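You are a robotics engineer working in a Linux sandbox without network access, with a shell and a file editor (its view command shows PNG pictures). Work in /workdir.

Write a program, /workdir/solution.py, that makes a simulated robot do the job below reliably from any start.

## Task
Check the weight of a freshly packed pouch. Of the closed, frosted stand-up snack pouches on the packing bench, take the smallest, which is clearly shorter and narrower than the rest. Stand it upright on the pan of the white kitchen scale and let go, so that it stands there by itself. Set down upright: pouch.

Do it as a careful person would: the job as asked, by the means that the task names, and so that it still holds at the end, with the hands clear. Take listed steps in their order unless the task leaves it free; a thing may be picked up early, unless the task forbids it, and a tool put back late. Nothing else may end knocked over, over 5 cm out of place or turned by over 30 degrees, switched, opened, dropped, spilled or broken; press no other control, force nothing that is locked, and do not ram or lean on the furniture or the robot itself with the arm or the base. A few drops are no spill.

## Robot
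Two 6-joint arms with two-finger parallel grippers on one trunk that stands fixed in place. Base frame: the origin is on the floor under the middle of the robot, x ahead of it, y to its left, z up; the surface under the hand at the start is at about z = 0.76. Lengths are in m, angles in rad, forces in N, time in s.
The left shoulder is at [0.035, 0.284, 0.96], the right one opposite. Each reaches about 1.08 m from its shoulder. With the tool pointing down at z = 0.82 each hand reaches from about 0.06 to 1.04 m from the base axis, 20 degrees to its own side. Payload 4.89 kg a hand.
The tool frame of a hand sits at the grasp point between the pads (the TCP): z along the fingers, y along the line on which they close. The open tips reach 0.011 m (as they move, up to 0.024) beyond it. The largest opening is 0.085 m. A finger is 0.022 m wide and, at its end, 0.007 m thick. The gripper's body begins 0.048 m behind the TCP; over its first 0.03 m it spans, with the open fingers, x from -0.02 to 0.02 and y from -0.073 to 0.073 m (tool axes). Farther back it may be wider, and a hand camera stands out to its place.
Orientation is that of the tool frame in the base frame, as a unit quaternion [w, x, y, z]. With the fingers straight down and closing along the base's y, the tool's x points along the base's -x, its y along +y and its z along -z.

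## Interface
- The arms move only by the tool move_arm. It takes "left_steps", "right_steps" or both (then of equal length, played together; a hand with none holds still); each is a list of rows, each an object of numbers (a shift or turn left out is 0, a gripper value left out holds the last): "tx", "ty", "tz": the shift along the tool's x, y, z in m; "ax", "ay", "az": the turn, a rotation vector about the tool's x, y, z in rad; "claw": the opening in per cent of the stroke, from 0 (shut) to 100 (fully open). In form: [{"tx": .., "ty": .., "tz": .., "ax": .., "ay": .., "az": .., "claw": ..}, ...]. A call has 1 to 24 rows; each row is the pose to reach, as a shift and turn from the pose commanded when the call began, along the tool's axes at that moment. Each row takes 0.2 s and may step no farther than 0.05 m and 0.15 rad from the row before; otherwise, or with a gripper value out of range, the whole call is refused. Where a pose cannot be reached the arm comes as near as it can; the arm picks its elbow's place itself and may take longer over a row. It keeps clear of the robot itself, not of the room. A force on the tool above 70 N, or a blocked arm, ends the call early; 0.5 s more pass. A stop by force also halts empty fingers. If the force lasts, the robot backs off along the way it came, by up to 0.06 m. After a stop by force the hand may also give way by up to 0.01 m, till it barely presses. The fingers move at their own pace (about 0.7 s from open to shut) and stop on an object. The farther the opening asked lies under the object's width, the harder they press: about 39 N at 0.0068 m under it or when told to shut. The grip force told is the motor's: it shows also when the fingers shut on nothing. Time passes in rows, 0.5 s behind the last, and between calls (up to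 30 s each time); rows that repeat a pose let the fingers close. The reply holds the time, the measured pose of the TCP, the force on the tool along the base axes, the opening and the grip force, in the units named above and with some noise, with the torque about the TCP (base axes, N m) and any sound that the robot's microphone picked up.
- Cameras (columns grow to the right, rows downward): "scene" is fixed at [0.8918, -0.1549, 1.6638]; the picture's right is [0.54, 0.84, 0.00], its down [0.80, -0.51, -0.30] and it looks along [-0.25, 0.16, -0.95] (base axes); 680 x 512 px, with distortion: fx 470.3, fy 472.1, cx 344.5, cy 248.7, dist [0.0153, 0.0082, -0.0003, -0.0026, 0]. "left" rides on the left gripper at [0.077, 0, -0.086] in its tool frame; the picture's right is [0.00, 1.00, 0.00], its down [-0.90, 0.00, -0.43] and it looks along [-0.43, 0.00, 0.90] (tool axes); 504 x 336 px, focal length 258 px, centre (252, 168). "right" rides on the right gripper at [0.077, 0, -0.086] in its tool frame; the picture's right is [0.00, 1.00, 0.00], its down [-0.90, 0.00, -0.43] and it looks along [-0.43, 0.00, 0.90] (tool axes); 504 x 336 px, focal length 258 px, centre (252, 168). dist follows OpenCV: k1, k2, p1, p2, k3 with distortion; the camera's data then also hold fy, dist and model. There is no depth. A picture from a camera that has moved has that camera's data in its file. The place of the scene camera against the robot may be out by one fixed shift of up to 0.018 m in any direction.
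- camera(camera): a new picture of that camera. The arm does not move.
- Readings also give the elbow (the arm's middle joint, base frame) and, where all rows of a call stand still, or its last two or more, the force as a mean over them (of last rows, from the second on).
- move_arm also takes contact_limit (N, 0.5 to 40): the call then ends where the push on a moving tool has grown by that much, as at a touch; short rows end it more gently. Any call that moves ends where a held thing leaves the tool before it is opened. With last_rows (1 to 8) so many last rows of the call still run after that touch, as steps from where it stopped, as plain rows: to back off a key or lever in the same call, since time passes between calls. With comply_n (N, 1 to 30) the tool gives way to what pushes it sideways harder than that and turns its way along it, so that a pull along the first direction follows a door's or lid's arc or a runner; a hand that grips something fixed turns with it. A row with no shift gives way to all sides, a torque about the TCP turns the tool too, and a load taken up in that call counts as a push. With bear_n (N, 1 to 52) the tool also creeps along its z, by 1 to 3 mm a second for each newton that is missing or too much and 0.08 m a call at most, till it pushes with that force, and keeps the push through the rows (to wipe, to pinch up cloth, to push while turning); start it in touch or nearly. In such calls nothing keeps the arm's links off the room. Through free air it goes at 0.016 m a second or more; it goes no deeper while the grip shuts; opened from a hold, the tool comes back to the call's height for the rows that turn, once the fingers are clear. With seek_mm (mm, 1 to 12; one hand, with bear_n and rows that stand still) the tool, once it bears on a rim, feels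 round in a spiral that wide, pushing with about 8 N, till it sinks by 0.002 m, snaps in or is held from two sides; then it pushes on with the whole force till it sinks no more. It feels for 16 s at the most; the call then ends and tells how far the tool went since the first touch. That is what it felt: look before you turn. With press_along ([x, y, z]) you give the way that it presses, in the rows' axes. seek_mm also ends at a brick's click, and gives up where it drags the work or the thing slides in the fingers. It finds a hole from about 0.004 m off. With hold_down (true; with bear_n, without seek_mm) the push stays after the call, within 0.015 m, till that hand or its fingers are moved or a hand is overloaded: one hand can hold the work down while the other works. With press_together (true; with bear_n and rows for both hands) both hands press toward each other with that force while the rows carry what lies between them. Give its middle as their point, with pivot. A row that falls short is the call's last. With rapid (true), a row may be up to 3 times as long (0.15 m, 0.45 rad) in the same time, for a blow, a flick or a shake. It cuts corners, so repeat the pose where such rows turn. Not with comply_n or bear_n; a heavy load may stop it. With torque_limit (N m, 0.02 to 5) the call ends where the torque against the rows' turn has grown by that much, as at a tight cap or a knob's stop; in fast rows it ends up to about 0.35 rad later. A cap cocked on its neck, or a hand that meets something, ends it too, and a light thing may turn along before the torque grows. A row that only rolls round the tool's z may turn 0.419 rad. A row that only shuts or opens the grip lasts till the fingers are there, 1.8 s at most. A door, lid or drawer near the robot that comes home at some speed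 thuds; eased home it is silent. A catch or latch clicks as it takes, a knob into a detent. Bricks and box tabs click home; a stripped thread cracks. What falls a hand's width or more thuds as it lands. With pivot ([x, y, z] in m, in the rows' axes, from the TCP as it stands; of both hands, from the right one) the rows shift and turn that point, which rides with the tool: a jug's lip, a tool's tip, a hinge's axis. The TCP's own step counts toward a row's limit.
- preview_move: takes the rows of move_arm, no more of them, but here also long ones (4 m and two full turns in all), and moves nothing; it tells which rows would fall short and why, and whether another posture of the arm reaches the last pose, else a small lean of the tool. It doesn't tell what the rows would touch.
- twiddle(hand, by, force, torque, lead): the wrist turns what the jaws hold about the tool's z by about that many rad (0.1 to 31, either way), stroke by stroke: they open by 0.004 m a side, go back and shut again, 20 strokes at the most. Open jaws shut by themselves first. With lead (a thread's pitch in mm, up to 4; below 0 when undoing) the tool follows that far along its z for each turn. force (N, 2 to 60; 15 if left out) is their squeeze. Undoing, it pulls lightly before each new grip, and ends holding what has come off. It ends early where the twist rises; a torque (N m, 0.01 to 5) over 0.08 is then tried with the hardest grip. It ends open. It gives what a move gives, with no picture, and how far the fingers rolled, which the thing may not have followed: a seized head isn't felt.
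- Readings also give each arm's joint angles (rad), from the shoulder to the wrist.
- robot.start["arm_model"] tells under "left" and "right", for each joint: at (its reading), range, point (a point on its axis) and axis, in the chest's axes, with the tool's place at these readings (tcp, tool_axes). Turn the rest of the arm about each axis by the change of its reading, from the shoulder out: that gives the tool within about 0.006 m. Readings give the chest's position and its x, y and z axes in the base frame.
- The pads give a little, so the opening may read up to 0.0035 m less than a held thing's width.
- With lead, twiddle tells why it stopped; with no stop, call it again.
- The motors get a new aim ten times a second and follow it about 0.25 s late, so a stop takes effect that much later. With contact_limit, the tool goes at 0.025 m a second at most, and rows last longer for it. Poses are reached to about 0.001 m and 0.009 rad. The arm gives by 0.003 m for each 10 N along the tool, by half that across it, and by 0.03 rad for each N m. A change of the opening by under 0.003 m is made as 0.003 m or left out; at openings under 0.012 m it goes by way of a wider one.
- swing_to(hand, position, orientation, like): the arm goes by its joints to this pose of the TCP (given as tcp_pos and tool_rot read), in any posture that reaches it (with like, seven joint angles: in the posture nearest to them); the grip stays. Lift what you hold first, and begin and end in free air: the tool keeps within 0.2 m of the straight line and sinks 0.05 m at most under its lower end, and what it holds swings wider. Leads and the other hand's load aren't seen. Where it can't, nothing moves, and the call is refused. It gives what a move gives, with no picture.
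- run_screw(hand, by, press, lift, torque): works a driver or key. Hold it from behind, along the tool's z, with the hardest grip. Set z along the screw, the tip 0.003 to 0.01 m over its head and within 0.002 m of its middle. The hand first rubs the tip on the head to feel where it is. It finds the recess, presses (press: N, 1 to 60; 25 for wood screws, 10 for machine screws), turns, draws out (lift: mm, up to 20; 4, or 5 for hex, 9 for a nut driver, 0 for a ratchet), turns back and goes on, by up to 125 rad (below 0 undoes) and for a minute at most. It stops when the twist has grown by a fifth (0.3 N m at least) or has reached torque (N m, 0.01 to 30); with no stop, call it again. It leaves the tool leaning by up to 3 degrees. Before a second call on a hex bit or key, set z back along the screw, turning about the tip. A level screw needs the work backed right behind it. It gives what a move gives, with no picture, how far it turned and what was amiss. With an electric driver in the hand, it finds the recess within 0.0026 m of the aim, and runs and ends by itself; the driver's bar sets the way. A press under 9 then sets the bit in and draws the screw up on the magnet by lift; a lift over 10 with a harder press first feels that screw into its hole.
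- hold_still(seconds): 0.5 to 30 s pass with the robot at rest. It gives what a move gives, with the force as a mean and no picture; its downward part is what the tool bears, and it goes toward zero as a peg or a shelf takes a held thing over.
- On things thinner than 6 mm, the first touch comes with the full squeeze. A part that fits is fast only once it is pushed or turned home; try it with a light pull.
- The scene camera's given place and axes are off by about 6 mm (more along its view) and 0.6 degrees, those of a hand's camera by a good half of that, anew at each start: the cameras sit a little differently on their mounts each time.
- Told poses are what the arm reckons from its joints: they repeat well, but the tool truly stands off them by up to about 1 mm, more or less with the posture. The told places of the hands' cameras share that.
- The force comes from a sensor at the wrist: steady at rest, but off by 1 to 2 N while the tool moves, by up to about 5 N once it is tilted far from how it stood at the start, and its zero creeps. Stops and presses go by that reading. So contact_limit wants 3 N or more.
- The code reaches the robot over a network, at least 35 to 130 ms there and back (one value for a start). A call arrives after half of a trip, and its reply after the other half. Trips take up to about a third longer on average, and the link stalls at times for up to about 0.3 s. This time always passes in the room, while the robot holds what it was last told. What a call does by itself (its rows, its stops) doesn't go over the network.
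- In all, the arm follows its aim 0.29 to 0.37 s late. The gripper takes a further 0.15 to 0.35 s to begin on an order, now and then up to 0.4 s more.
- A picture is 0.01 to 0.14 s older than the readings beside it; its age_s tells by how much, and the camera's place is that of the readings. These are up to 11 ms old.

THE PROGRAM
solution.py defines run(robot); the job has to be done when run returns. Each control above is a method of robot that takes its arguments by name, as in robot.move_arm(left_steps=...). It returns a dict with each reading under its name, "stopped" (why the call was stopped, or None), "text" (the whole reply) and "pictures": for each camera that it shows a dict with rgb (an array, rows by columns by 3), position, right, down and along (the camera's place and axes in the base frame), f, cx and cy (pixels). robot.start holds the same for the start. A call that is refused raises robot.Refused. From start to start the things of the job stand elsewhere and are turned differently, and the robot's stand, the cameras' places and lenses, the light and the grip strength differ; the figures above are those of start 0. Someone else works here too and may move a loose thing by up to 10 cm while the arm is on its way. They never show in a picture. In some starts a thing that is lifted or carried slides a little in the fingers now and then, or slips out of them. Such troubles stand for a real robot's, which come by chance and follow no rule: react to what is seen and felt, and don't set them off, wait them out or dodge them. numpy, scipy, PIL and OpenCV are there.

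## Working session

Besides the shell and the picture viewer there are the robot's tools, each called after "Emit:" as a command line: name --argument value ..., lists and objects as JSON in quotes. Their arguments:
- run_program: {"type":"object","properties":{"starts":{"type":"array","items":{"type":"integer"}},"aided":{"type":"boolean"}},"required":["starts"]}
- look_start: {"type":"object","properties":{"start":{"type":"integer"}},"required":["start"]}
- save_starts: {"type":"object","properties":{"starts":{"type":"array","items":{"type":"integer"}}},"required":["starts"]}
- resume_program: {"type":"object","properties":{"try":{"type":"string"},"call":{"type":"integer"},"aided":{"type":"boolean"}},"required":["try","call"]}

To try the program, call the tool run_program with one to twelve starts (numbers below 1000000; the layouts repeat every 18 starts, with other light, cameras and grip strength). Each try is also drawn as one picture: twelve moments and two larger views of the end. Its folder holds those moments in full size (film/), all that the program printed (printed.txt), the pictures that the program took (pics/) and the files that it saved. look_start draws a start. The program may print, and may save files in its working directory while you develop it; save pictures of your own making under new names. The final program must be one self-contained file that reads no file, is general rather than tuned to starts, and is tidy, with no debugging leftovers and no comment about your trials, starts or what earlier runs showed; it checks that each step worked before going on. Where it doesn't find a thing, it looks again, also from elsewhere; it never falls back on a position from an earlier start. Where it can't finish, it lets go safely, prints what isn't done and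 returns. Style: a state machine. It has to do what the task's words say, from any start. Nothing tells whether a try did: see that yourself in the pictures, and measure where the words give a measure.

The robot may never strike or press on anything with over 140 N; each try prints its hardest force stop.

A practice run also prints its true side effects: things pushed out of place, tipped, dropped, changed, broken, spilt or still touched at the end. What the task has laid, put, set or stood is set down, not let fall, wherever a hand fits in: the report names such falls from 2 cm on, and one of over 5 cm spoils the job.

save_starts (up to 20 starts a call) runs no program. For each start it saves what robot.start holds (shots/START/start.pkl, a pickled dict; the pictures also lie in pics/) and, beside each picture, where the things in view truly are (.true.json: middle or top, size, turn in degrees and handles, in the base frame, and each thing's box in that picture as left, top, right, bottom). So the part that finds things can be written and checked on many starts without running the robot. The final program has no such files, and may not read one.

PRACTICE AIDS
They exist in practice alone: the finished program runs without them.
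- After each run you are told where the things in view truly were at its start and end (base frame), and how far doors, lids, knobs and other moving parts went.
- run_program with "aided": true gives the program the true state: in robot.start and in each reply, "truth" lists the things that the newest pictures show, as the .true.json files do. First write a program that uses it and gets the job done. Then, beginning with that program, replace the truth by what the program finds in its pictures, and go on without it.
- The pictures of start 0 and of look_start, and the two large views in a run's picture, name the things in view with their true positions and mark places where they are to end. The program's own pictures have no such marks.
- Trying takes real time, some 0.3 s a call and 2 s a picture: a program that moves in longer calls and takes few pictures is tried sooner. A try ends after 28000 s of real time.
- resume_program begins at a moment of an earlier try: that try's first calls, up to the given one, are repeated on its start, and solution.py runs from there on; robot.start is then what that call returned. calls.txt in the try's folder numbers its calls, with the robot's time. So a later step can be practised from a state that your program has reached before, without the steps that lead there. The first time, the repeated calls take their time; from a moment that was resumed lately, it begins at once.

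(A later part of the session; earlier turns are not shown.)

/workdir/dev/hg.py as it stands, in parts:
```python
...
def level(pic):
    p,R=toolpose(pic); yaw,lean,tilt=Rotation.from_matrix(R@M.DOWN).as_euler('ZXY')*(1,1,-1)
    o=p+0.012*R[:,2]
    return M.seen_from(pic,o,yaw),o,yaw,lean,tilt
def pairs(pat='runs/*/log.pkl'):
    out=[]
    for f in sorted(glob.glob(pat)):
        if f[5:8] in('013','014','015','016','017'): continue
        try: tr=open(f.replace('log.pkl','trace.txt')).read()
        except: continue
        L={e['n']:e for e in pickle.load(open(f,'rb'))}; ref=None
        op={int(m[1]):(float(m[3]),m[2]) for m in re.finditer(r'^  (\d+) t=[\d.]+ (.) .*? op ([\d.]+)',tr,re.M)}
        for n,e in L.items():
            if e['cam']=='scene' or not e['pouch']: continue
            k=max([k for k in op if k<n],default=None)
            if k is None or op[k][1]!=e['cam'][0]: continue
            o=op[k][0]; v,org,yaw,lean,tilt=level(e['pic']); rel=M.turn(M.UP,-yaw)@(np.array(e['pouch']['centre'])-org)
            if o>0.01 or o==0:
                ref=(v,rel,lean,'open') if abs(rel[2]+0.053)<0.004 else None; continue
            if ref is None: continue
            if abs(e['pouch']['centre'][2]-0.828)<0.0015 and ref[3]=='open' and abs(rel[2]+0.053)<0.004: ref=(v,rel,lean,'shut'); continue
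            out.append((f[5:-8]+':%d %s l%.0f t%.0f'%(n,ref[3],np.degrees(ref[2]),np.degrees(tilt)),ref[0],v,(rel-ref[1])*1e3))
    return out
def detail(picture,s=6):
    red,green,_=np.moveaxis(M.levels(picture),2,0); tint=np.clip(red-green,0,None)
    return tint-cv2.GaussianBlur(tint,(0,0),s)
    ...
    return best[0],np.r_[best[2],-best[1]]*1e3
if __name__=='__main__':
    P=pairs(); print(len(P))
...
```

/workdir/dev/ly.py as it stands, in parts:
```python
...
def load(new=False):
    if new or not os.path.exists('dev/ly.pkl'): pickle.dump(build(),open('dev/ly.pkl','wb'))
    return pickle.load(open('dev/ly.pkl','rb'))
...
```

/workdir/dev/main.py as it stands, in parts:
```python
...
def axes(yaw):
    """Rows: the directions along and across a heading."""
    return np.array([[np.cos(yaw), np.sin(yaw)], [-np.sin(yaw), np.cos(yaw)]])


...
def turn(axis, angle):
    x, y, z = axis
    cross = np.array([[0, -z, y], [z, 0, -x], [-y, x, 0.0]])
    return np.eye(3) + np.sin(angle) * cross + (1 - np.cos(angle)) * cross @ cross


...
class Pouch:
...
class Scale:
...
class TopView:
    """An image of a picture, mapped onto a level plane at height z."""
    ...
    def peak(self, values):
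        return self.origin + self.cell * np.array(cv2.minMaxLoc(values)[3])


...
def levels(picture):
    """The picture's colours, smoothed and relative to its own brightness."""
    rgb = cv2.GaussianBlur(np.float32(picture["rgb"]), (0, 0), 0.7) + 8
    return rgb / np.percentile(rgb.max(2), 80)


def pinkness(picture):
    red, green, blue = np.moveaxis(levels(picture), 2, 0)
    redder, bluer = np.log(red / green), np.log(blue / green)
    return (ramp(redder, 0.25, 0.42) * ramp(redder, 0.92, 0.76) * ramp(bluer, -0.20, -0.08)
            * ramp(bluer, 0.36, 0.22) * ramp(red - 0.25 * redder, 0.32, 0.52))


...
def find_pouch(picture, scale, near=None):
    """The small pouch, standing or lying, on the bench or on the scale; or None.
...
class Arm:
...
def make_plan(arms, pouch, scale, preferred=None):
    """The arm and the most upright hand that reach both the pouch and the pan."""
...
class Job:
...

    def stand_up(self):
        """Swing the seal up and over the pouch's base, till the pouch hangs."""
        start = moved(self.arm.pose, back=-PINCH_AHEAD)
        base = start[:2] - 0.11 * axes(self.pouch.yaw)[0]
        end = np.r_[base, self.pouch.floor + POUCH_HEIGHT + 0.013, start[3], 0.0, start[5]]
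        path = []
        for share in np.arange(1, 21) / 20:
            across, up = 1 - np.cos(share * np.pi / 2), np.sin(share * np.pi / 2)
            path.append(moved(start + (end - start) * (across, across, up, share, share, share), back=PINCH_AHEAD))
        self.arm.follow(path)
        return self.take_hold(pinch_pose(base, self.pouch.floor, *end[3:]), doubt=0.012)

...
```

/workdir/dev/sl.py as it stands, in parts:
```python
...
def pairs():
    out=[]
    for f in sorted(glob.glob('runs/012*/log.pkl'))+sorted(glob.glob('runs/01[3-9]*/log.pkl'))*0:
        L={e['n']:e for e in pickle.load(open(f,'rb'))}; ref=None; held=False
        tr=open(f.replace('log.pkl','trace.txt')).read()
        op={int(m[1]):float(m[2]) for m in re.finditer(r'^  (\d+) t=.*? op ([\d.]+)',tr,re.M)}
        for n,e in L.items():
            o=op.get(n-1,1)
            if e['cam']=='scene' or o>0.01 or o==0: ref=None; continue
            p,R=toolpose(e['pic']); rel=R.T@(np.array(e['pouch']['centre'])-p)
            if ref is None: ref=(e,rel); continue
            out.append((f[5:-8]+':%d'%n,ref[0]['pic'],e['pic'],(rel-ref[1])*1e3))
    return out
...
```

Emit:
run_program --starts '[112,113,114,115,116,117,118,119,120,121,122,123]' --aided true

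```text
start 112: the program ran to its end; ended at 49 s after 39 calls; force stops 0; side effects: none; picture: runs/023_start112/film.png
truly, at the start (base frame, m): small unlabelled pink wafer roll pouch middle [0.693, -0.062, 0.827], turned 129.0 degrees; kitchen scale pan top [0.698, 0.122, 0.778], turned -90.0 degrees; kitchen scale middle [0.68, 0.122, 0.769], turned -90.0 degrees; kitchen scale tare button middle [0.594, 0.067, 0.779], slid to -0.0 (shut 0.0, open 0.002); mains lead plug middle [0.687, 0.403, 0.767], turned -128.0 degrees; charging cable tip middle [0.814, 0.284, 0.763], turned -122.0 degrees; charging cable middle [0.774, 0.466, 0.763]; memo pad middle [0.729, -0.22, 0.764], turned -110.0 degrees; mains lead middle [0.784, 0.506, 0.763]; clear wrapper middle [0.771, -0.19, 0.76], its own corners [[0.738, -0.151, 0.76], [0.73, -0.22, 0.76], [0.805, -0.228, 0.76], [0.812, -0.159, 0.76]], 100% lying open
truly, at the end (base frame, m): small unlabelled pink wafer roll pouch middle [0.706, 0.115, 0.845]; kitchen scale pan top [0.698, 0.122, 0.778], turned -90.0 degrees
truly, parts that move: kitchen scale tare button slides from 0 (shut) to 2 (open) mm: -0 at the start, -0 to -0 on the way, -0 at the end
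TRACE SEARCH ap L pi li <SLIP z0.938> RECOVER ap L pi li ca {-2,8/-3,9} lo re in co END [ 8. -7. 67.]

start 113: the program ran to its end; ended at 40 s after 26 calls; force stops 0; side effects: none; picture: runs/023_start113/film.png
truly, at the start (base frame, m): small unlabelled pink wafer roll pouch middle [0.921, -0.118, 0.828], turned -23.0 degrees; kitchen scale pan top [0.631, 0.1, 0.778], turned -90.0 degrees; kitchen scale middle [0.613, 0.1, 0.769], turned -90.0 degrees; memo pad middle [0.729, -0.17, 0.764], turned -110.0 degrees; kitchen scale tare button middle [0.527, 0.045, 0.779], slid to -0.0 (shut 0.0, open 0.002); mains lead plug middle [0.687, 0.453, 0.767], turned -128.0 degrees; clear wrapper middle [0.771, -0.14, 0.76], its own corners [[0.738, -0.101, 0.76], [0.73, -0.17, 0.76], [0.805, -0.178, 0.76], [0.812, -0.109, 0.76]], 100% lying open; charging cable tip middle [0.814, 0.334, 0.763], turned -122.0 degrees
truly, at the end (base frame, m): small unlabelled pink wafer roll pouch middle [0.625, 0.104, 0.845]; kitchen scale pan top [0.631, 0.1, 0.778], turned -90.0 degrees
truly, parts that move: kitchen scale tare button slides from 0 (shut) to 2 (open) mm: -0 at the start, -0 to -0 on the way, -0 at the end
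TRACE SEARCH ap R0,10 pi li ca lo re in co END [-6.  4. 67.]

start 114: the program ran to its end; ended at 39 s after 25 calls; force stops 0; side effects: none; picture: runs/023_start114/film.png
truly, at the start (base frame, m): small unlabelled pink wafer roll pouch middle [0.777, -0.033, 0.827], turned 76.0 degrees; kitchen scale pan top [0.698, 0.149, 0.778], turned -90.0 degrees; memo pad middle [0.729, -0.22, 0.764], turned -110.0 degrees; clear wrapper middle [0.771, -0.19, 0.76], its own corners [[0.738, -0.151, 0.76], [0.73, -0.22, 0.76], [0.805, -0.228, 0.76], [0.812, -0.159, 0.76]], 100% lying open; mains lead plug middle [0.687, 0.403, 0.767], turned -128.0 degrees; kitchen scale middle [0.68, 0.149, 0.769], turned -90.0 degrees; kitchen scale tare button middle [0.594, 0.094, 0.779], slid to -0.0 (shut 0.0, open 0.002); tea carton flap middle [0.877, -0.338, 0.768], turned to 52.0 degrees (shut 0.0, open 88.0); charging cable middle [0.774, 0.466, 0.763]; charging cable tip middle [0.814, 0.284, 0.763], turned -122.0 degrees; foil tea packet middle [0.945, -0.333, 0.77], turned 94.0 degrees; tea carton middle [0.943, -0.334, 0.772], turned 94.0 degrees; jelly cup middle [0.955, -0.264, 0.772], turned -90.0 degrees; mains lead middle [0.784, 0.506, 0.763]
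truly, at the end (base frame, m): small unlabelled pink wafer roll pouch middle [0.689, 0.143, 0.845]; kitchen scale pan top [0.698, 0.149, 0.778], turned -90.0 degrees
truly, parts that move: kitchen scale tare button slides from 0 (shut) to 2 (open) mm: -0 at the start, -0 to -0 on the way, -0 at the end; tea carton flap turns from 0 (shut) to 88 (open) degrees: 52 at the start, 52 to 52 on the way, 52 at the end
TRACE SEARCH ap R pi li ca lo re in co END [-9. -6. 67.]

start 115: the program ran to its end; ended at 44 s after 26 calls; force stops 0; side effects: none; picture: runs/023_start115/film.png
truly, at the start (base frame, m): small unlabelled pink wafer roll pouch middle [0.81, -0.289, 0.828], turned 6.0 degrees; kitchen scale pan top [0.698, 0.247, 0.778], turned -90.0 degrees; kitchen scale tare button middle [0.594, 0.192, 0.779], slid to -0.0 (shut 0.0, open 0.002); kitchen scale middle [0.68, 0.247, 0.769], turned -90.0 degrees; memo pad middle [0.729, -0.12, 0.764], turned -110.0 degrees; tea carton flap middle [0.877, -0.238, 0.768], turned to 52.0 degrees (shut 0.0, open 88.0); clear wrapper middle [0.771, -0.09, 0.76], its own corners [[0.738, -0.051, 0.76], [0.73, -0.12, 0.76], [0.805, -0.128, 0.76], [0.812, -0.059, 0.76]], 100% lying open; tea carton middle [0.943, -0.234, 0.772], turned 94.0 degrees; foil tea packet middle [0.945, -0.233, 0.77], turned 94.0 degrees; jelly cup middle [0.955, -0.164, 0.772], turned -90.0 degrees
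truly, at the end (base frame, m): small unlabelled pink wafer roll pouch middle [0.696, 0.24, 0.845]; kitchen scale pan top [0.698, 0.247, 0.778], turned -90.0 degrees
truly, parts that move: kitchen scale tare button slides from 0 (shut) to 2 (open) mm: -0 at the start, -0 to -0 on the way, -0 at the end; tea carton flap turns from 0 (shut) to 88 (open) degrees: 52 at the start, 52 to 52 on the way, 52 at the end
TRACE SEARCH ap R0,10 pi li {5,6/1,5} ca lo re in co END [-2. -7. 67.]

start 116: the program ran to its end; ended at 41 s after 25 calls; force stops 0; side effects: none; picture: runs/023_start116/film.png
truly, at the start (base frame, m): small unlabelled pink wafer roll pouch middle [0.761, 0.019, 0.827], turned -155.0 degrees; kitchen scale pan top [0.549, 0.1, 0.778], turned -90.0 degrees; mains lead plug middle [0.687, 0.453, 0.767], turned -128.0 degrees; charging cable tip middle [0.814, 0.334, 0.763], turned -122.0 degrees; charging cable middle [0.774, 0.516, 0.763]; mains lead middle [0.784, 0.556, 0.763]; memo pad middle [0.729, -0.17, 0.764], turned -110.0 degrees; mains lead connector middle [0.697, 0.671, 0.766], turned 90.0 degrees; clear wrapper middle [0.771, -0.14, 0.76], its own corners [[0.738, -0.101, 0.76], [0.73, -0.17, 0.76], [0.805, -0.178, 0.76], [0.812, -0.109, 0.76]], 100% lying open; spiral biscuit middle [1.037, 0.266, 0.827], turned -95.0 degrees; kitchen scale tare button middle [0.445, 0.045, 0.779], slid to -0.0 (shut 0.0, open 0.002); spiral biscuit middle [1.043, 0.254, 0.825], turned -82.0 degrees; kitchen scale middle [0.531, 0.1, 0.769], turned -90.0 degrees; spiral biscuit middle [1.047, 0.27, 0.81], turned -99.0 degrees; open pouch middle [1.067, 0.236, 0.856]; spiral biscuit middle [1.054, 0.269, 0.804], turned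 134.0 degrees
truly, at the end (base frame, m): small unlabelled pink wafer roll pouch middle [0.551, 0.105, 0.845]; kitchen scale pan top [0.549, 0.1, 0.778], turned -90.0 degrees
truly, parts that move: kitchen scale tare button slides from 0 (shut) to 2 (open) mm: -0 at the start, -0 to -0 on the way, -0 at the end
TRACE SEARCH ap R pi li ca lo re in co END [ 2.  5. 67.]

start 117: the program ran to its end; ended at 38 s after 26 calls; force stops 0; side effects: none; picture: runs/023_start117/film.png
truly, at the start (base frame, m): small unlabelled pink wafer roll pouch middle [0.926, -0.084, 0.83], turned 120.0 degrees; kitchen scale pan top [0.805, 0.1, 0.778], turned -90.0 degrees; kitchen scale tare button middle [0.701, 0.045, 0.779], slid to -0.0 (shut 0.0, open 0.002); memo pad middle [0.779, -0.17, 0.764], turned -110.0 degrees; kitchen scale middle [0.787, 0.1, 0.769], turned -90.0 degrees; clear wrapper middle [0.821, -0.139, 0.76], its own corners [[0.788, -0.101, 0.76], [0.78, -0.17, 0.76], [0.855, -0.178, 0.76], [0.862, -0.109, 0.76]], 100% lying open; mains lead plug middle [0.737, 0.453, 0.767], turned -128.0 degrees
truly, at the end (base frame, m): small unlabelled pink wafer roll pouch middle [0.811, 0.109, 0.845]; kitchen scale pan top [0.805, 0.1, 0.778], turned -90.0 degrees
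truly, parts that move: kitchen scale tare button slides from 0 (shut) to 2 (open) mm: -0 at the start, -0 to -0 on the way, -0 at the end; tea carton flap turns from 0 (shut) to 88 (open) degrees: 52 at the start, 52 to 52 on the way, 52 at the end
TRACE SEARCH ap L0,30 pi li ca lo re in co END [ 6.  9. 67.]

start 118: the program ran to its end; ended at 76 s after 63 calls; force stops 0; side effects: none; picture: runs/023_start118/film.png
truly, at the start (base frame, m): small unlabelled pink wafer roll pouch middle [0.801, 0.096, 0.828], turned 7.0 degrees; kitchen scale pan top [0.698, 0.233, 0.778], turned -90.0 degrees; mains lead plug middle [0.687, 0.453, 0.767], turned -128.0 degrees; kitchen scale middle [0.68, 0.233, 0.769], turned -90.0 degrees; kitchen scale tare button middle [0.594, 0.178, 0.779], slid to -0.0 (shut 0.0, open 0.002); charging cable middle [0.774, 0.516, 0.763]; memo pad middle [0.729, -0.17, 0.764], turned -110.0 degrees; charging cable tip middle [0.814, 0.334, 0.763], turned -122.0 degrees; mains lead middle [0.784, 0.556, 0.763]; clear wrapper middle [0.771, -0.14, 0.76], its own corners [[0.738, -0.101, 0.76], [0.73, -0.17, 0.76], [0.805, -0.178, 0.76], [0.812, -0.109, 0.76]], 100% lying open; mains lead connector middle [0.697, 0.671, 0.766], turned 90.0 degrees
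truly, at the end (base frame, m): small unlabelled pink wafer roll pouch middle [0.705, 0.234, 0.845]; kitchen scale pan top [0.698, 0.233, 0.778], turned -90.0 degrees
truly, parts that move: kitchen scale tare button slides from 0 (shut) to 2 (open) mm: -0 at the start, -0 to -0 on the way, -0 at the end
TRACE SEARCH ap L pi li ca lo re in ap L pi li RECOVER ap L pi li ca lo re in co END [ 7.  1. 67.]

start 119: the program ran to its end; ended at 38 s after 25 calls; force stops 0; side effects: none; picture: runs/023_start119/film.png
truly, at the start (base frame, m): small unlabelled pink wafer roll pouch middle [0.777, 0.055, 0.827], turned 139.0 degrees; kitchen scale pan top [0.748, 0.228, 0.778], turned -90.0 degrees; mains lead plug middle [0.737, 0.503, 0.767], turned -128.0 degrees; memo pad middle [0.779, -0.12, 0.764], turned -110.0 degrees; kitchen scale middle [0.73, 0.228, 0.769], turned -90.0 degrees; kitchen scale tare button middle [0.644, 0.173, 0.779], slid to -0.0 (shut 0.0, open 0.002); clear wrapper middle [0.821, -0.09, 0.76], its own corners [[0.788, -0.051, 0.76], [0.78, -0.12, 0.76], [0.855, -0.128, 0.76], [0.862, -0.059, 0.76]], 100% lying open; charging cable tip middle [0.864, 0.384, 0.763], turned -122.0 degrees; charging cable middle [0.824, 0.566, 0.763]; mains lead middle [0.834, 0.606, 0.763]
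truly, at the end (base frame, m): small unlabelled pink wafer roll pouch middle [0.744, 0.229, 0.845]; kitchen scale pan top [0.748, 0.228, 0.778], turned -90.0 degrees
truly, parts that move: kitchen scale tare button slides from 0 (shut) to 2 (open) mm: -0 at the start, -0 to -0 on the way, -0 at the end; tea carton flap turns from 0 (shut) to 88 (open) degrees: 52 at the start, 52 to 52 on the way, 52 at the end
TRACE SEARCH ap L pi li ca lo re in co END [-4.  1. 67.]

start 120: the program ran to its end; ended at 42 s after 29 calls; force stops 0; side effects: none; picture: runs/023_start120/film.png
truly, at the start (base frame, m): small unlabelled pink wafer roll pouch middle [0.813, 0.0, 0.827], turned -168.0 degrees; kitchen scale pan top [0.58, 0.1, 0.778], turned -90.0 degrees; memo pad middle [0.779, -0.17, 0.764], turned -110.0 degrees; kitchen scale middle [0.562, 0.1, 0.769], turned -90.0 degrees; clear wrapper middle [0.821, -0.14, 0.76], its own corners [[0.788, -0.101, 0.76], [0.78, -0.17, 0.76], [0.855, -0.178, 0.76], [0.862, -0.109, 0.76]], 100% lying open; kitchen scale tare button middle [0.476, 0.045, 0.779], slid to -0.0 (shut 0.0, open 0.002); tea carton flap middle [0.927, -0.288, 0.768], turned to 52.0 degrees (shut 0.0, open 88.0); tea carton middle [0.993, -0.284, 0.772], turned 94.0 degrees; foil tea packet middle [0.995, -0.283, 0.77], turned 94.0 degrees; jelly cup middle [1.005, -0.214, 0.772], turned -90.0 degrees
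truly, at the end (base frame, m): small unlabelled pink wafer roll pouch middle [0.571, 0.103, 0.845]; kitchen scale pan top [0.58, 0.1, 0.778], turned -90.0 degrees
truly, parts that move: kitchen scale tare button slides from 0 (shut) to 2 (open) mm: -0 at the start, -0 to -0 on the way, -0 at the end; tea carton flap turns from 0 (shut) to 88 (open) degrees: 52 at the start, 52 to 52 on the way, 52 at the end
TRACE SEARCH ap R R pi li ca lo re in co END [-9.  3. 67.]

start 121: the program ran to its end; ended at 105 s after 81 calls; force stops 0; side effects: none; picture: runs/023_start121/film.png
truly, at the start (base frame, m): small unlabelled pink wafer roll pouch middle [0.861, -0.364, 0.828], turned 11.0 degrees; kitchen scale pan top [0.561, 0.1, 0.778], turned -90.0 degrees; charging cable tip middle [0.764, 0.334, 0.763], turned -122.0 degrees; kitchen scale middle [0.543, 0.1, 0.769], turned -90.0 degrees; tea carton flap middle [0.827, -0.288, 0.768], turned to 52.0 degrees (shut 0.0, open 88.0); memo pad middle [0.679, -0.17, 0.764], turned -110.0 degrees; mains lead plug middle [0.637, 0.453, 0.767], turned -128.0 degrees; spiral biscuit middle [0.987, 0.266, 0.827], turned -95.0 degrees; spiral biscuit middle [0.993, 0.254, 0.825], turned -82.0 degrees; open pouch middle [1.017, 0.236, 0.856]; spiral biscuit middle [1.018, 0.239, 0.84], turned -82.0 degrees; spiral biscuit middle [0.997, 0.27, 0.81], turned -99.0 degrees; spiral biscuit middle [0.991, 0.223, 0.795], turned -65.0 degrees; clear wrapper middle [0.721, -0.14, 0.76], its own corners [[0.688, -0.101, 0.76], [0.68, -0.17, 0.76], [0.755, -0.178, 0.76], [0.762, -0.109, 0.76]], 100% lying open; spiral biscuit middle [1.003, 0.271, 0.794], turned 140.0 degrees; tea carton middle [0.893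, -0.284, 0.772], turned 94.0 degrees
truly, at the end (base frame, m): small unlabelled pink wafer roll pouch middle [0.567, 0.095, 0.845]; kitchen scale pan top [0.561, 0.1, 0.778], turned -90.0 degrees
truly, parts that move: tea carton flap turns from 0 (shut) to 88 (open) degrees: 52 at the start, 52 to 52 on the way, 52 at the end; kitchen scale tare button slides from 0 (shut) to 2 (open) mm: -0 at the start, -0 to -0 on the way, -0 at the end
TRACE SEARCH ap R pi li {-1,8/-4,5} ca <SLIP z0.942> RECOVER ap R pi li {8,18/1,-4} lo re in ap R pi li ca {9,8/9,-4} lo re in ap R pi li {1,6/4,0} ca lo re in co END [ 6. -5. 67.]

start 122: the program ran to its end; ended at 48 s after 29 calls; force stops 0; side effects: none; picture: runs/023_start122/film.png
truly, at the start (base frame, m): small unlabelled pink wafer roll pouch middle [0.743, -0.267, 0.828], turned 27.0 degrees; kitchen scale pan top [0.648, 0.286, 0.778], turned -90.0 degrees; kitchen scale middle [0.63, 0.286, 0.769], turned -90.0 degrees; kitchen scale tare button middle [0.544, 0.231, 0.779], slid to -0.0 (shut 0.0, open 0.002); memo pad middle [0.679, -0.12, 0.764], turned -110.0 degrees; charging cable tip middle [0.764, 0.384, 0.763], turned -122.0 degrees; clear wrapper middle [0.721, -0.089, 0.76], its own corners [[0.688, -0.051, 0.76], [0.68, -0.12, 0.76], [0.755, -0.128, 0.76], [0.762, -0.059, 0.76]], 100% lying open; mains lead plug middle [0.637, 0.503, 0.767], turned -128.0 degrees; tea carton flap middle [0.827, -0.238, 0.768], turned to 52.0 degrees (shut 0.0, open 88.0); spiral biscuit middle [0.987, 0.317, 0.827], turned -95.0 degrees; open pouch middle [1.017, 0.286, 0.856]
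truly, at the end (base frame, m): small unlabelled pink wafer roll pouch middle [0.651, 0.279, 0.845]; kitchen scale pan top [0.648, 0.286, 0.778], turned -90.0 degrees
truly, parts that move: kitchen scale tare button slides from 0 (shut) to 2 (open) mm: -0 at the start, -0 to -0 on the way, -0 at the end; tea carton flap turns from 0 (shut) to 88 (open) degrees: 52 at the start, 52 to 52 on the way, 52 at the end
TRACE SEARCH ap R0,10 pi li ca {7,6/6,7} lo re in co END [ 3. -7. 67.]

start 123: the program ran to its end; ended at 37 s after 25 calls; force stops 0; side effects: none; picture: runs/023_start123/film.png
truly, at the start (base frame, m): small unlabelled pink wafer roll pouch middle [0.773, 0.009, 0.828], turned 172.0 degrees; kitchen scale pan top [0.605, 0.1, 0.778], turned -90.0 degrees; kitchen scale middle [0.587, 0.1, 0.769], turned -90.0 degrees; kitchen scale tare button middle [0.501, 0.045, 0.779], slid to -0.0 (shut 0.0, open 0.002); memo pad middle [0.729, -0.17, 0.764], turned -110.0 degrees; mains lead plug middle [0.687, 0.453, 0.767], turned -128.0 degrees; clear wrapper middle [0.771, -0.139, 0.76], its own corners [[0.738, -0.101, 0.76], [0.73, -0.17, 0.76], [0.805, -0.178, 0.76], [0.812, -0.109, 0.76]], 100% lying open; charging cable tip middle [0.814, 0.334, 0.763], turned -122.0 degrees
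truly, at the end (base frame, m): small unlabelled pink wafer roll pouch middle [0.603, 0.1, 0.845]; kitchen scale pan top [0.605, 0.1, 0.778], turned -90.0 degrees
truly, parts that move: kitchen scale tare button slides from 0 (shut) to 2 (open) mm: -0 at the start, -0 to -0 on the way, -0 at the end
TRACE SEARCH ap L pi li ca {-4,8/-5,9} lo re in co END [-2.  0. 67.]
```

```bash
cd /workdir; awk '/STATE recover/,0' runs/023_start121/trace.txt | sed -E 's/F \[[^]]*\] //; s/t=[0-9.]+ //' | cut -c1-120 | grep -v "scale:" | head -34; cat > dev/reach.py <<'EOF'
import sys; sys.path.insert(0,'dev')
import main as M, numpy as np, pickle, json, time
from multiprocessing import Pool
class Rb: pass
def one(k):
    rng=np.random.default_rng(k); st=pickle.load(open(f'shots/{k}/start.pkl','rb')); D={}
    for c in ['scene','left','right']:
        for t in json.load(open(f'shots/{k}/pics/000_{c}.true.json'))['things']: D.setdefault(t['name'],t)
    r=Rb(); r.start=st; arms=[M.Arm(r,h) for h in('right','left')]; t=D['small unlabelled pink wafer roll pouch']
    p0=M.find_pouch(st['pictures']['scene'],None); xy=np.array(t['centre'][:2]); pan=np.array(D['kitchen scale pan']['top'][:2]); out=[]; T=0
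    for a,b in ((0.035,0.035),(0.1,0),(0,0.1)):
        s=''
        for ang in np.arange(8)*np.pi/4:
            d=M.axes(ang)[0]; t0=time.time()
            pl=M.make_plan(arms,M.Pouch(xy+a*d,p0.yaw,0.76,True,1),M.Scale(pan-(0.018,0)+b*d,0.0)); T=max(T,time.time()-t0)
            s+='  -- ' if not pl else ' %s%2d%s'%(pl.arm.hand[0],round(np.degrees(pl.tilt)),' ' if not pl.lean else '*')
        out.append(s)
    return '%2d %s  %.1fs'%(k,' |'.join(out),T)
with Pool(2) as P: print('\n'.join(r for r in P.map(one,range(18)) if '--' in r or '*' in r or any(x in r for x in('25','30','35','40','45'))))
EOF
python3 dev/reach.py
```

```text
STATE recover
  14 r [ 0.6932 -0.1148  0.9424] op 0.0139 g 0 pouch [0.715, -0.146, 0.835] rel [  4. -38.] below 107 
  15 r [ 0.6932 -0.1148  0.9425] op 0.0600 g 0 pouch [0.714, -0.146, 0.835] rel [  3. -37.] below 108 
  16 r [ 0.6933 -0.1146  0.9579] op 0.0600 g 0 pouch [0.714, -0.146, 0.835] rel [  3. -37.] below 123 
  17 r [ 0.6824 -0.12    1.0099] op 0.0848 g 0 pouch [0.714, -0.146, 0.835] rel [ 15. -38.] below 175 
  pouch: [ 0.713 -0.149] yaw 31 floor 0.760 standing 0.61 err [-2. -2.] true [0.714, -0.146, 0.835]
STATE approach
  plan right [31.  0.  0.]
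  19 r [ 0.7028 -0.1548  0.9923] op 0.0848 g 0 pouch [0.714, -0.146, 0.835] rel [14.  2.] below 157 
  pouch: [ 0.718 -0.149] yaw 27 floor 0.760 standing 0.85 err [ 2. -5.] true [0.714, -0.146, 0.835]
STATE pinch
  21 r [ 0.7174 -0.1493  0.9333] op 0.0848 g 0 pouch [0.714, -0.146, 0.835] rel [-2.  4.] below 98 
  pouch: [ 0.716 -0.149] yaw 206 floor 0.760 standing 0.84 err [-1.  4.] true [0.714, -0.146, 0.835]
  23 r [ 0.7163 -0.149   0.8931] op 0.0848 g 0 pouch [0.714, -0.146, 0.835] rel [-1.  4.] below 58 
  pouch: [ 0.719 -0.149] yaw 205 floor 0.760 standing 0.85 err [-3.  5.] true [0.714, -0.146, 0.835]
  25 r [ 0.7164 -0.149   0.8932] op 0.0015 g 32 pouch [0.715, -0.148, 0.834] rel [-1.  2.] below 59 
STATE lift
  27 r [ 0.7162 -0.1491  0.9379] op 0.0012 g 32 pouch [0.718, -0.15, 0.877] rel [ 1. -2.] below 61 
  slide [ 8. -1. 18.] /1,-4
STATE lower
  29 r [ 0.7023 -0.1556  0.918 ] op 0.0012 g 32 pouch [0.707, -0.155, 0.857] rel [ 4. -1.] below 61 
  30 r [ 0.7021 -0.1558  0.915 ] op 0.0012 g 32 pouch [0.708, -0.154, 0.853] rel [ 6. -1.] below 62 
  31 r [ 0.7023 -0.1556  0.9114] op 0.0012 g 32 pouch [0.709, -0.154, 0.85] rel [ 7. -1.] below 61 
  32 r [ 0.7022 -0.1556  0.9086] op 0.0012 g 31 pouch [0.706, -0.155, 0.847] rel [ 4. -1.] below 62 
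STATE release
  33 r [ 0.7022 -0.1556  0.9086] op 0.0139 g 0 pouch [0.707, -0.151, 0.835] rel [6. 2.] below 74 
  34 r [ 0.7022 -0.1556  0.9086] op 0.0600 g 0 pouch [0.707, -0.151, 0.835] rel [6. 2.] below 74 
  35 r [ 0.7015 -0.1555  0.958 ] op 0.0600 g 0 pouch [0.707, -0.151, 0.835] rel [7. 2.] below 123 
  36 r [ 0.7051 -0.1539  1.0104] op 0.0848 g 0 pouch [0.707, -0.151, 0.835] rel [3. 2.] below 175 
STATE inspect
  pouch: [ 0.71  -0.155] yaw 204 floor 0.760 standing 0.79 err [-1.  5.] true [0.707, -0.151, 0.835]
STATE approach
  plan right [24.  0.  0.]
  38 r [ 0.6979 -0.1592  0.9923] op 0.0848 g 0 pouch [0.707, -0.151, 0.835] rel [12.  4.] below 157 
 0  r10  r10  r 5  r 0  r 0  r 0  r 0  r10  | r30  r25  r10  r 0  r 0  r 0  r 0  r15  | r10  r10  r 5  r 5  r 5  r 5  r 5  r 5   0.2s
 5  r20  r20  r15  r 5  r 0  r 0  r 5  r15  | r35  r35  l20  r 0  r 0  r 0  r 0  r20  | r10  r10  r10  r10  r10  r10  r10  r10   0.2s
 7  r20  r20  r20  r15  r10  r 5  r10  r15  | r15  r15  r15  r15  r15  r15  r15  r15  | r30  r40  r30  r15  r 0  r 0  r 0  r15   1.9s
 9  l45  l35  l25  l25  r 5* r 5* r 5* r10* |  --  l45  l20  l 5  l10  r10  r15  r10* | l30  l30  l30  l30  l30  l30  l30  l30   0.9s
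14  r15  r20  r20  r15  r10  r 5  r 5  r10  | r10  r10  r10  l 0  r10  r10  r10  r10  | r30  r35  r30  r15  r 0  r 0  r 0  r10   1.5s
```

```bash
cd /workdir; cat > dev/hg2.py <<'EOF'
import sys; sys.path.insert(0,'dev')
from hg import *
from multiprocessing import Pool
def pairs2():
    out=[p for p in pairs('runs/012*/log.pkl')]
    for f in sorted(glob.glob('runs/*/log.pkl')):
        if int(f[5:8])<18: continue
        L=pickle.load(open(f,'rb')); ref=None
        for i,e in enumerate(L):
            if e['cam']=='scene' or not e['pouch']: continue
            v,org,yaw,lean,tilt=level(e['pic']); rel=M.turn(M.UP,-yaw)@(np.array(e['pouch']['centre'])-org)
            if e['tag'] in('pinch','stand_up'): ref=(v,rel,e['cam'],e['tag'])
            elif e['tag'] in('lift','carry') and ref and ref[2]==e['cam']: out.append((f[5:-8]+':%d %s'%(e['n'],ref[3][:2]),ref[0],v,(rel-ref[1])*1e3))
    return out
P=pairs2()
def vol(a):
    i,patch,s,mode=a; p=P[i]; patch=np.array(patch); z=-0.038
    def det(pic):
        if mode==0: return detail(pic,s)
        if mode==1: r,g,_=np.moveaxis(M.levels(pic),2,0); return np.clip(r-g,0,None)
        if mode==2: return M.pinkness(pic)
    stamp=M.TopView(p[1],det(p[1]),z,patch,0.0005).map; im=det(p[2]); play=np.array([0.035,0.014]); R=[]
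    for d in np.arange(0,0.035,0.002):
        v=M.TopView(p[2],im,z-d,patch+[-play,play],0.0005); m=cv2.matchTemplate(v.map,stamp,cv2.TM_CCOEFF_NORMED); R.append((m.max(),*(v.peak(m)-patch[0]),d))
    return np.array(R)
if __name__=='__main__':
  print(len(P),sum(p[3][2]<-9 for p in P))
  with Pool(2) as pool:
    for patch in ([[-0.055,-0.018],[-0.005,0.018]],[[-0.065,-0.024],[0.0,0.024]]):
      for s,mode in ((6,0),(12,0),(0,1)):
        V=pool.map(vol,[(i,patch,s,mode) for i in range(len(P))])
        for pen in (0,2):
            R=np.array([v[np.argmax(v[:,0]-pen*np.linalg.norm(v[:,1:],axis=1))] for v in V]); ez=R[:,3]*1e3+[p[3][2] for p in P]; ex=R[:,1]*1e3-[p[3][0] for p in P]
            print(patch[0],s,mode,pen,'z',np.percentile(abs(ez),[50,90,98]).round(1),'x',np.percentile(abs(ex),[50,90,98]).round(1),'bad',[(p[0].replace('start',''),int(-p[3][2]),int(r[3]*1e3),round(float(r[0]),2)) for p,r,e in zip(P,R,ez) if abs(e)>9][:6])
EOF
python3 dev/hg2.py
```

```text
190 13
[-0.055, -0.018] 6 0 0 z [ 1.3  3.8 11.7] x [ 1.4  5.  11.4] bad [('019_103:22 st', 1, 34, 0.32), ('019_105:24 st', -1, 32, 0.25), ('019_107:22 st', 4, 32, 0.42), ('023_121:28 pi', 1, 34, 0.54)]
[-0.055, -0.018] 6 0 2 z [1.2 3.4 5.3] x [1.3 4.7 8.6] bad [('023_121:28 pi', 1, 12, 0.53)]
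[-0.055, -0.018] 12 0 0 z [ 1.4  4.1 27.7] x [ 1.6  5.3 11.6] bad [('012_2:108 shut l0 t0', 3, 34, 0.53), ('019_103:22 st', 1, 34, 0.51), ('019_103:108 st', 6, 34, 0.29), ('019_107:22 st', 4, 34, 0.5), ('020_108:33 pi', 6, 16, 0.63), ('023_121:28 pi', 1, 34, 0.65)]
[-0.055, -0.018] 12 0 2 z [1.3 3.5 7.3] x [ 1.4  5.  11.1] bad [('012_2:108 shut l0 t0', 3, 34, 0.53), ('019_103:22 st', 1, 34, 0.51), ('023_121:28 pi', 1, 34, 0.65)]
[-0.055, -0.018] 0 1 0 z [ 1.4  4.1 12.4] x [ 1.4  5.  10.2] bad [('012_11:13 shut l-0 t0', 5, 30, 1.0), ('019_103:22 st', 1, 34, 0.65), ('019_107:22 st', 4, 30, 0.77), ('020_108:33 pi', 6, 16, 0.7), ('023_121:28 pi', 1, 34, 0.74)]
[-0.055, -0.018] 0 1 2 z [1.3 3.1 6.9] x [1.4 4.8 8. ] bad [('019_103:22 st', 1, 34, 0.65), ('020_108:165 pi', 9, 0, 0.76), ('023_121:28 pi', 1, 34, 0.74)]
[-0.065, -0.024] 6 0 0 z [1.4 4.1 7.3] x [1.6 5.  9.5] bad [('019_105:24 st', -1, 34, 0.28), ('019_107:22 st', 4, 34, 0.44), ('023_121:28 pi', 1, 14, 0.5)]
[-0.065, -0.024] 6 0 2 z [1.2 4.2 5.6] x [1.6 4.7 9.1] bad [('019_105:24 st', -1, 28, 0.27), ('019_107:22 st', 4, 30, 0.44), ('023_121:28 pi', 1, 14, 0.5)]
[-0.065, -0.024] 12 0 0 z [ 1.5  4.6 22.6] x [1.6 5.1 9.3] bad [('012_2:108 shut l0 t0', 3, 34, 0.45), ('019_103:22 st', 1, 32, 0.39), ('019_105:24 st', -1, 34, 0.27), ('019_107:22 st', 4, 28, 0.52), ('023_121:28 pi', 1, 24, 0.63)]
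[-0.065, -0.024] 12 0 2 z [ 1.2  4.6 18.6] x [1.5 5.1 9.1] bad [('012_2:108 shut l0 t0', 3, 34, 0.45), ('019_103:22 st', 1, 24, 0.38), ('019_105:24 st', -1, 32, 0.27), ('019_107:22 st', 4, 24, 0.51), ('023_121:28 pi', 1, 20, 0.62)]
[-0.065, -0.024] 0 1 0 z [ 1.5  4.7 13.5] x [1.6 5.  7.3] bad [('012_2:108 shut l0 t0', 3, 34, 0.53), ('019_103:22 st', 1, 34, 0.52), ('019_104:147 pi', 0, 12, 0.69), ('019_107:22 st', 4, 26, 0.81), ('020_108:33 pi', 6, 16, 0.64), ('023_121:28 pi', 1, 34, 0.71)]
[-0.065, -0.024] 0 1 2 z [1.4 3.8 7.8] x [1.5 4.6 7.3] bad [('019_103:22 st', 1, 34, 0.52), ('019_107:22 st', 4, 22, 0.81), ('023_121:28 pi', 1, 22, 0.7)]
```

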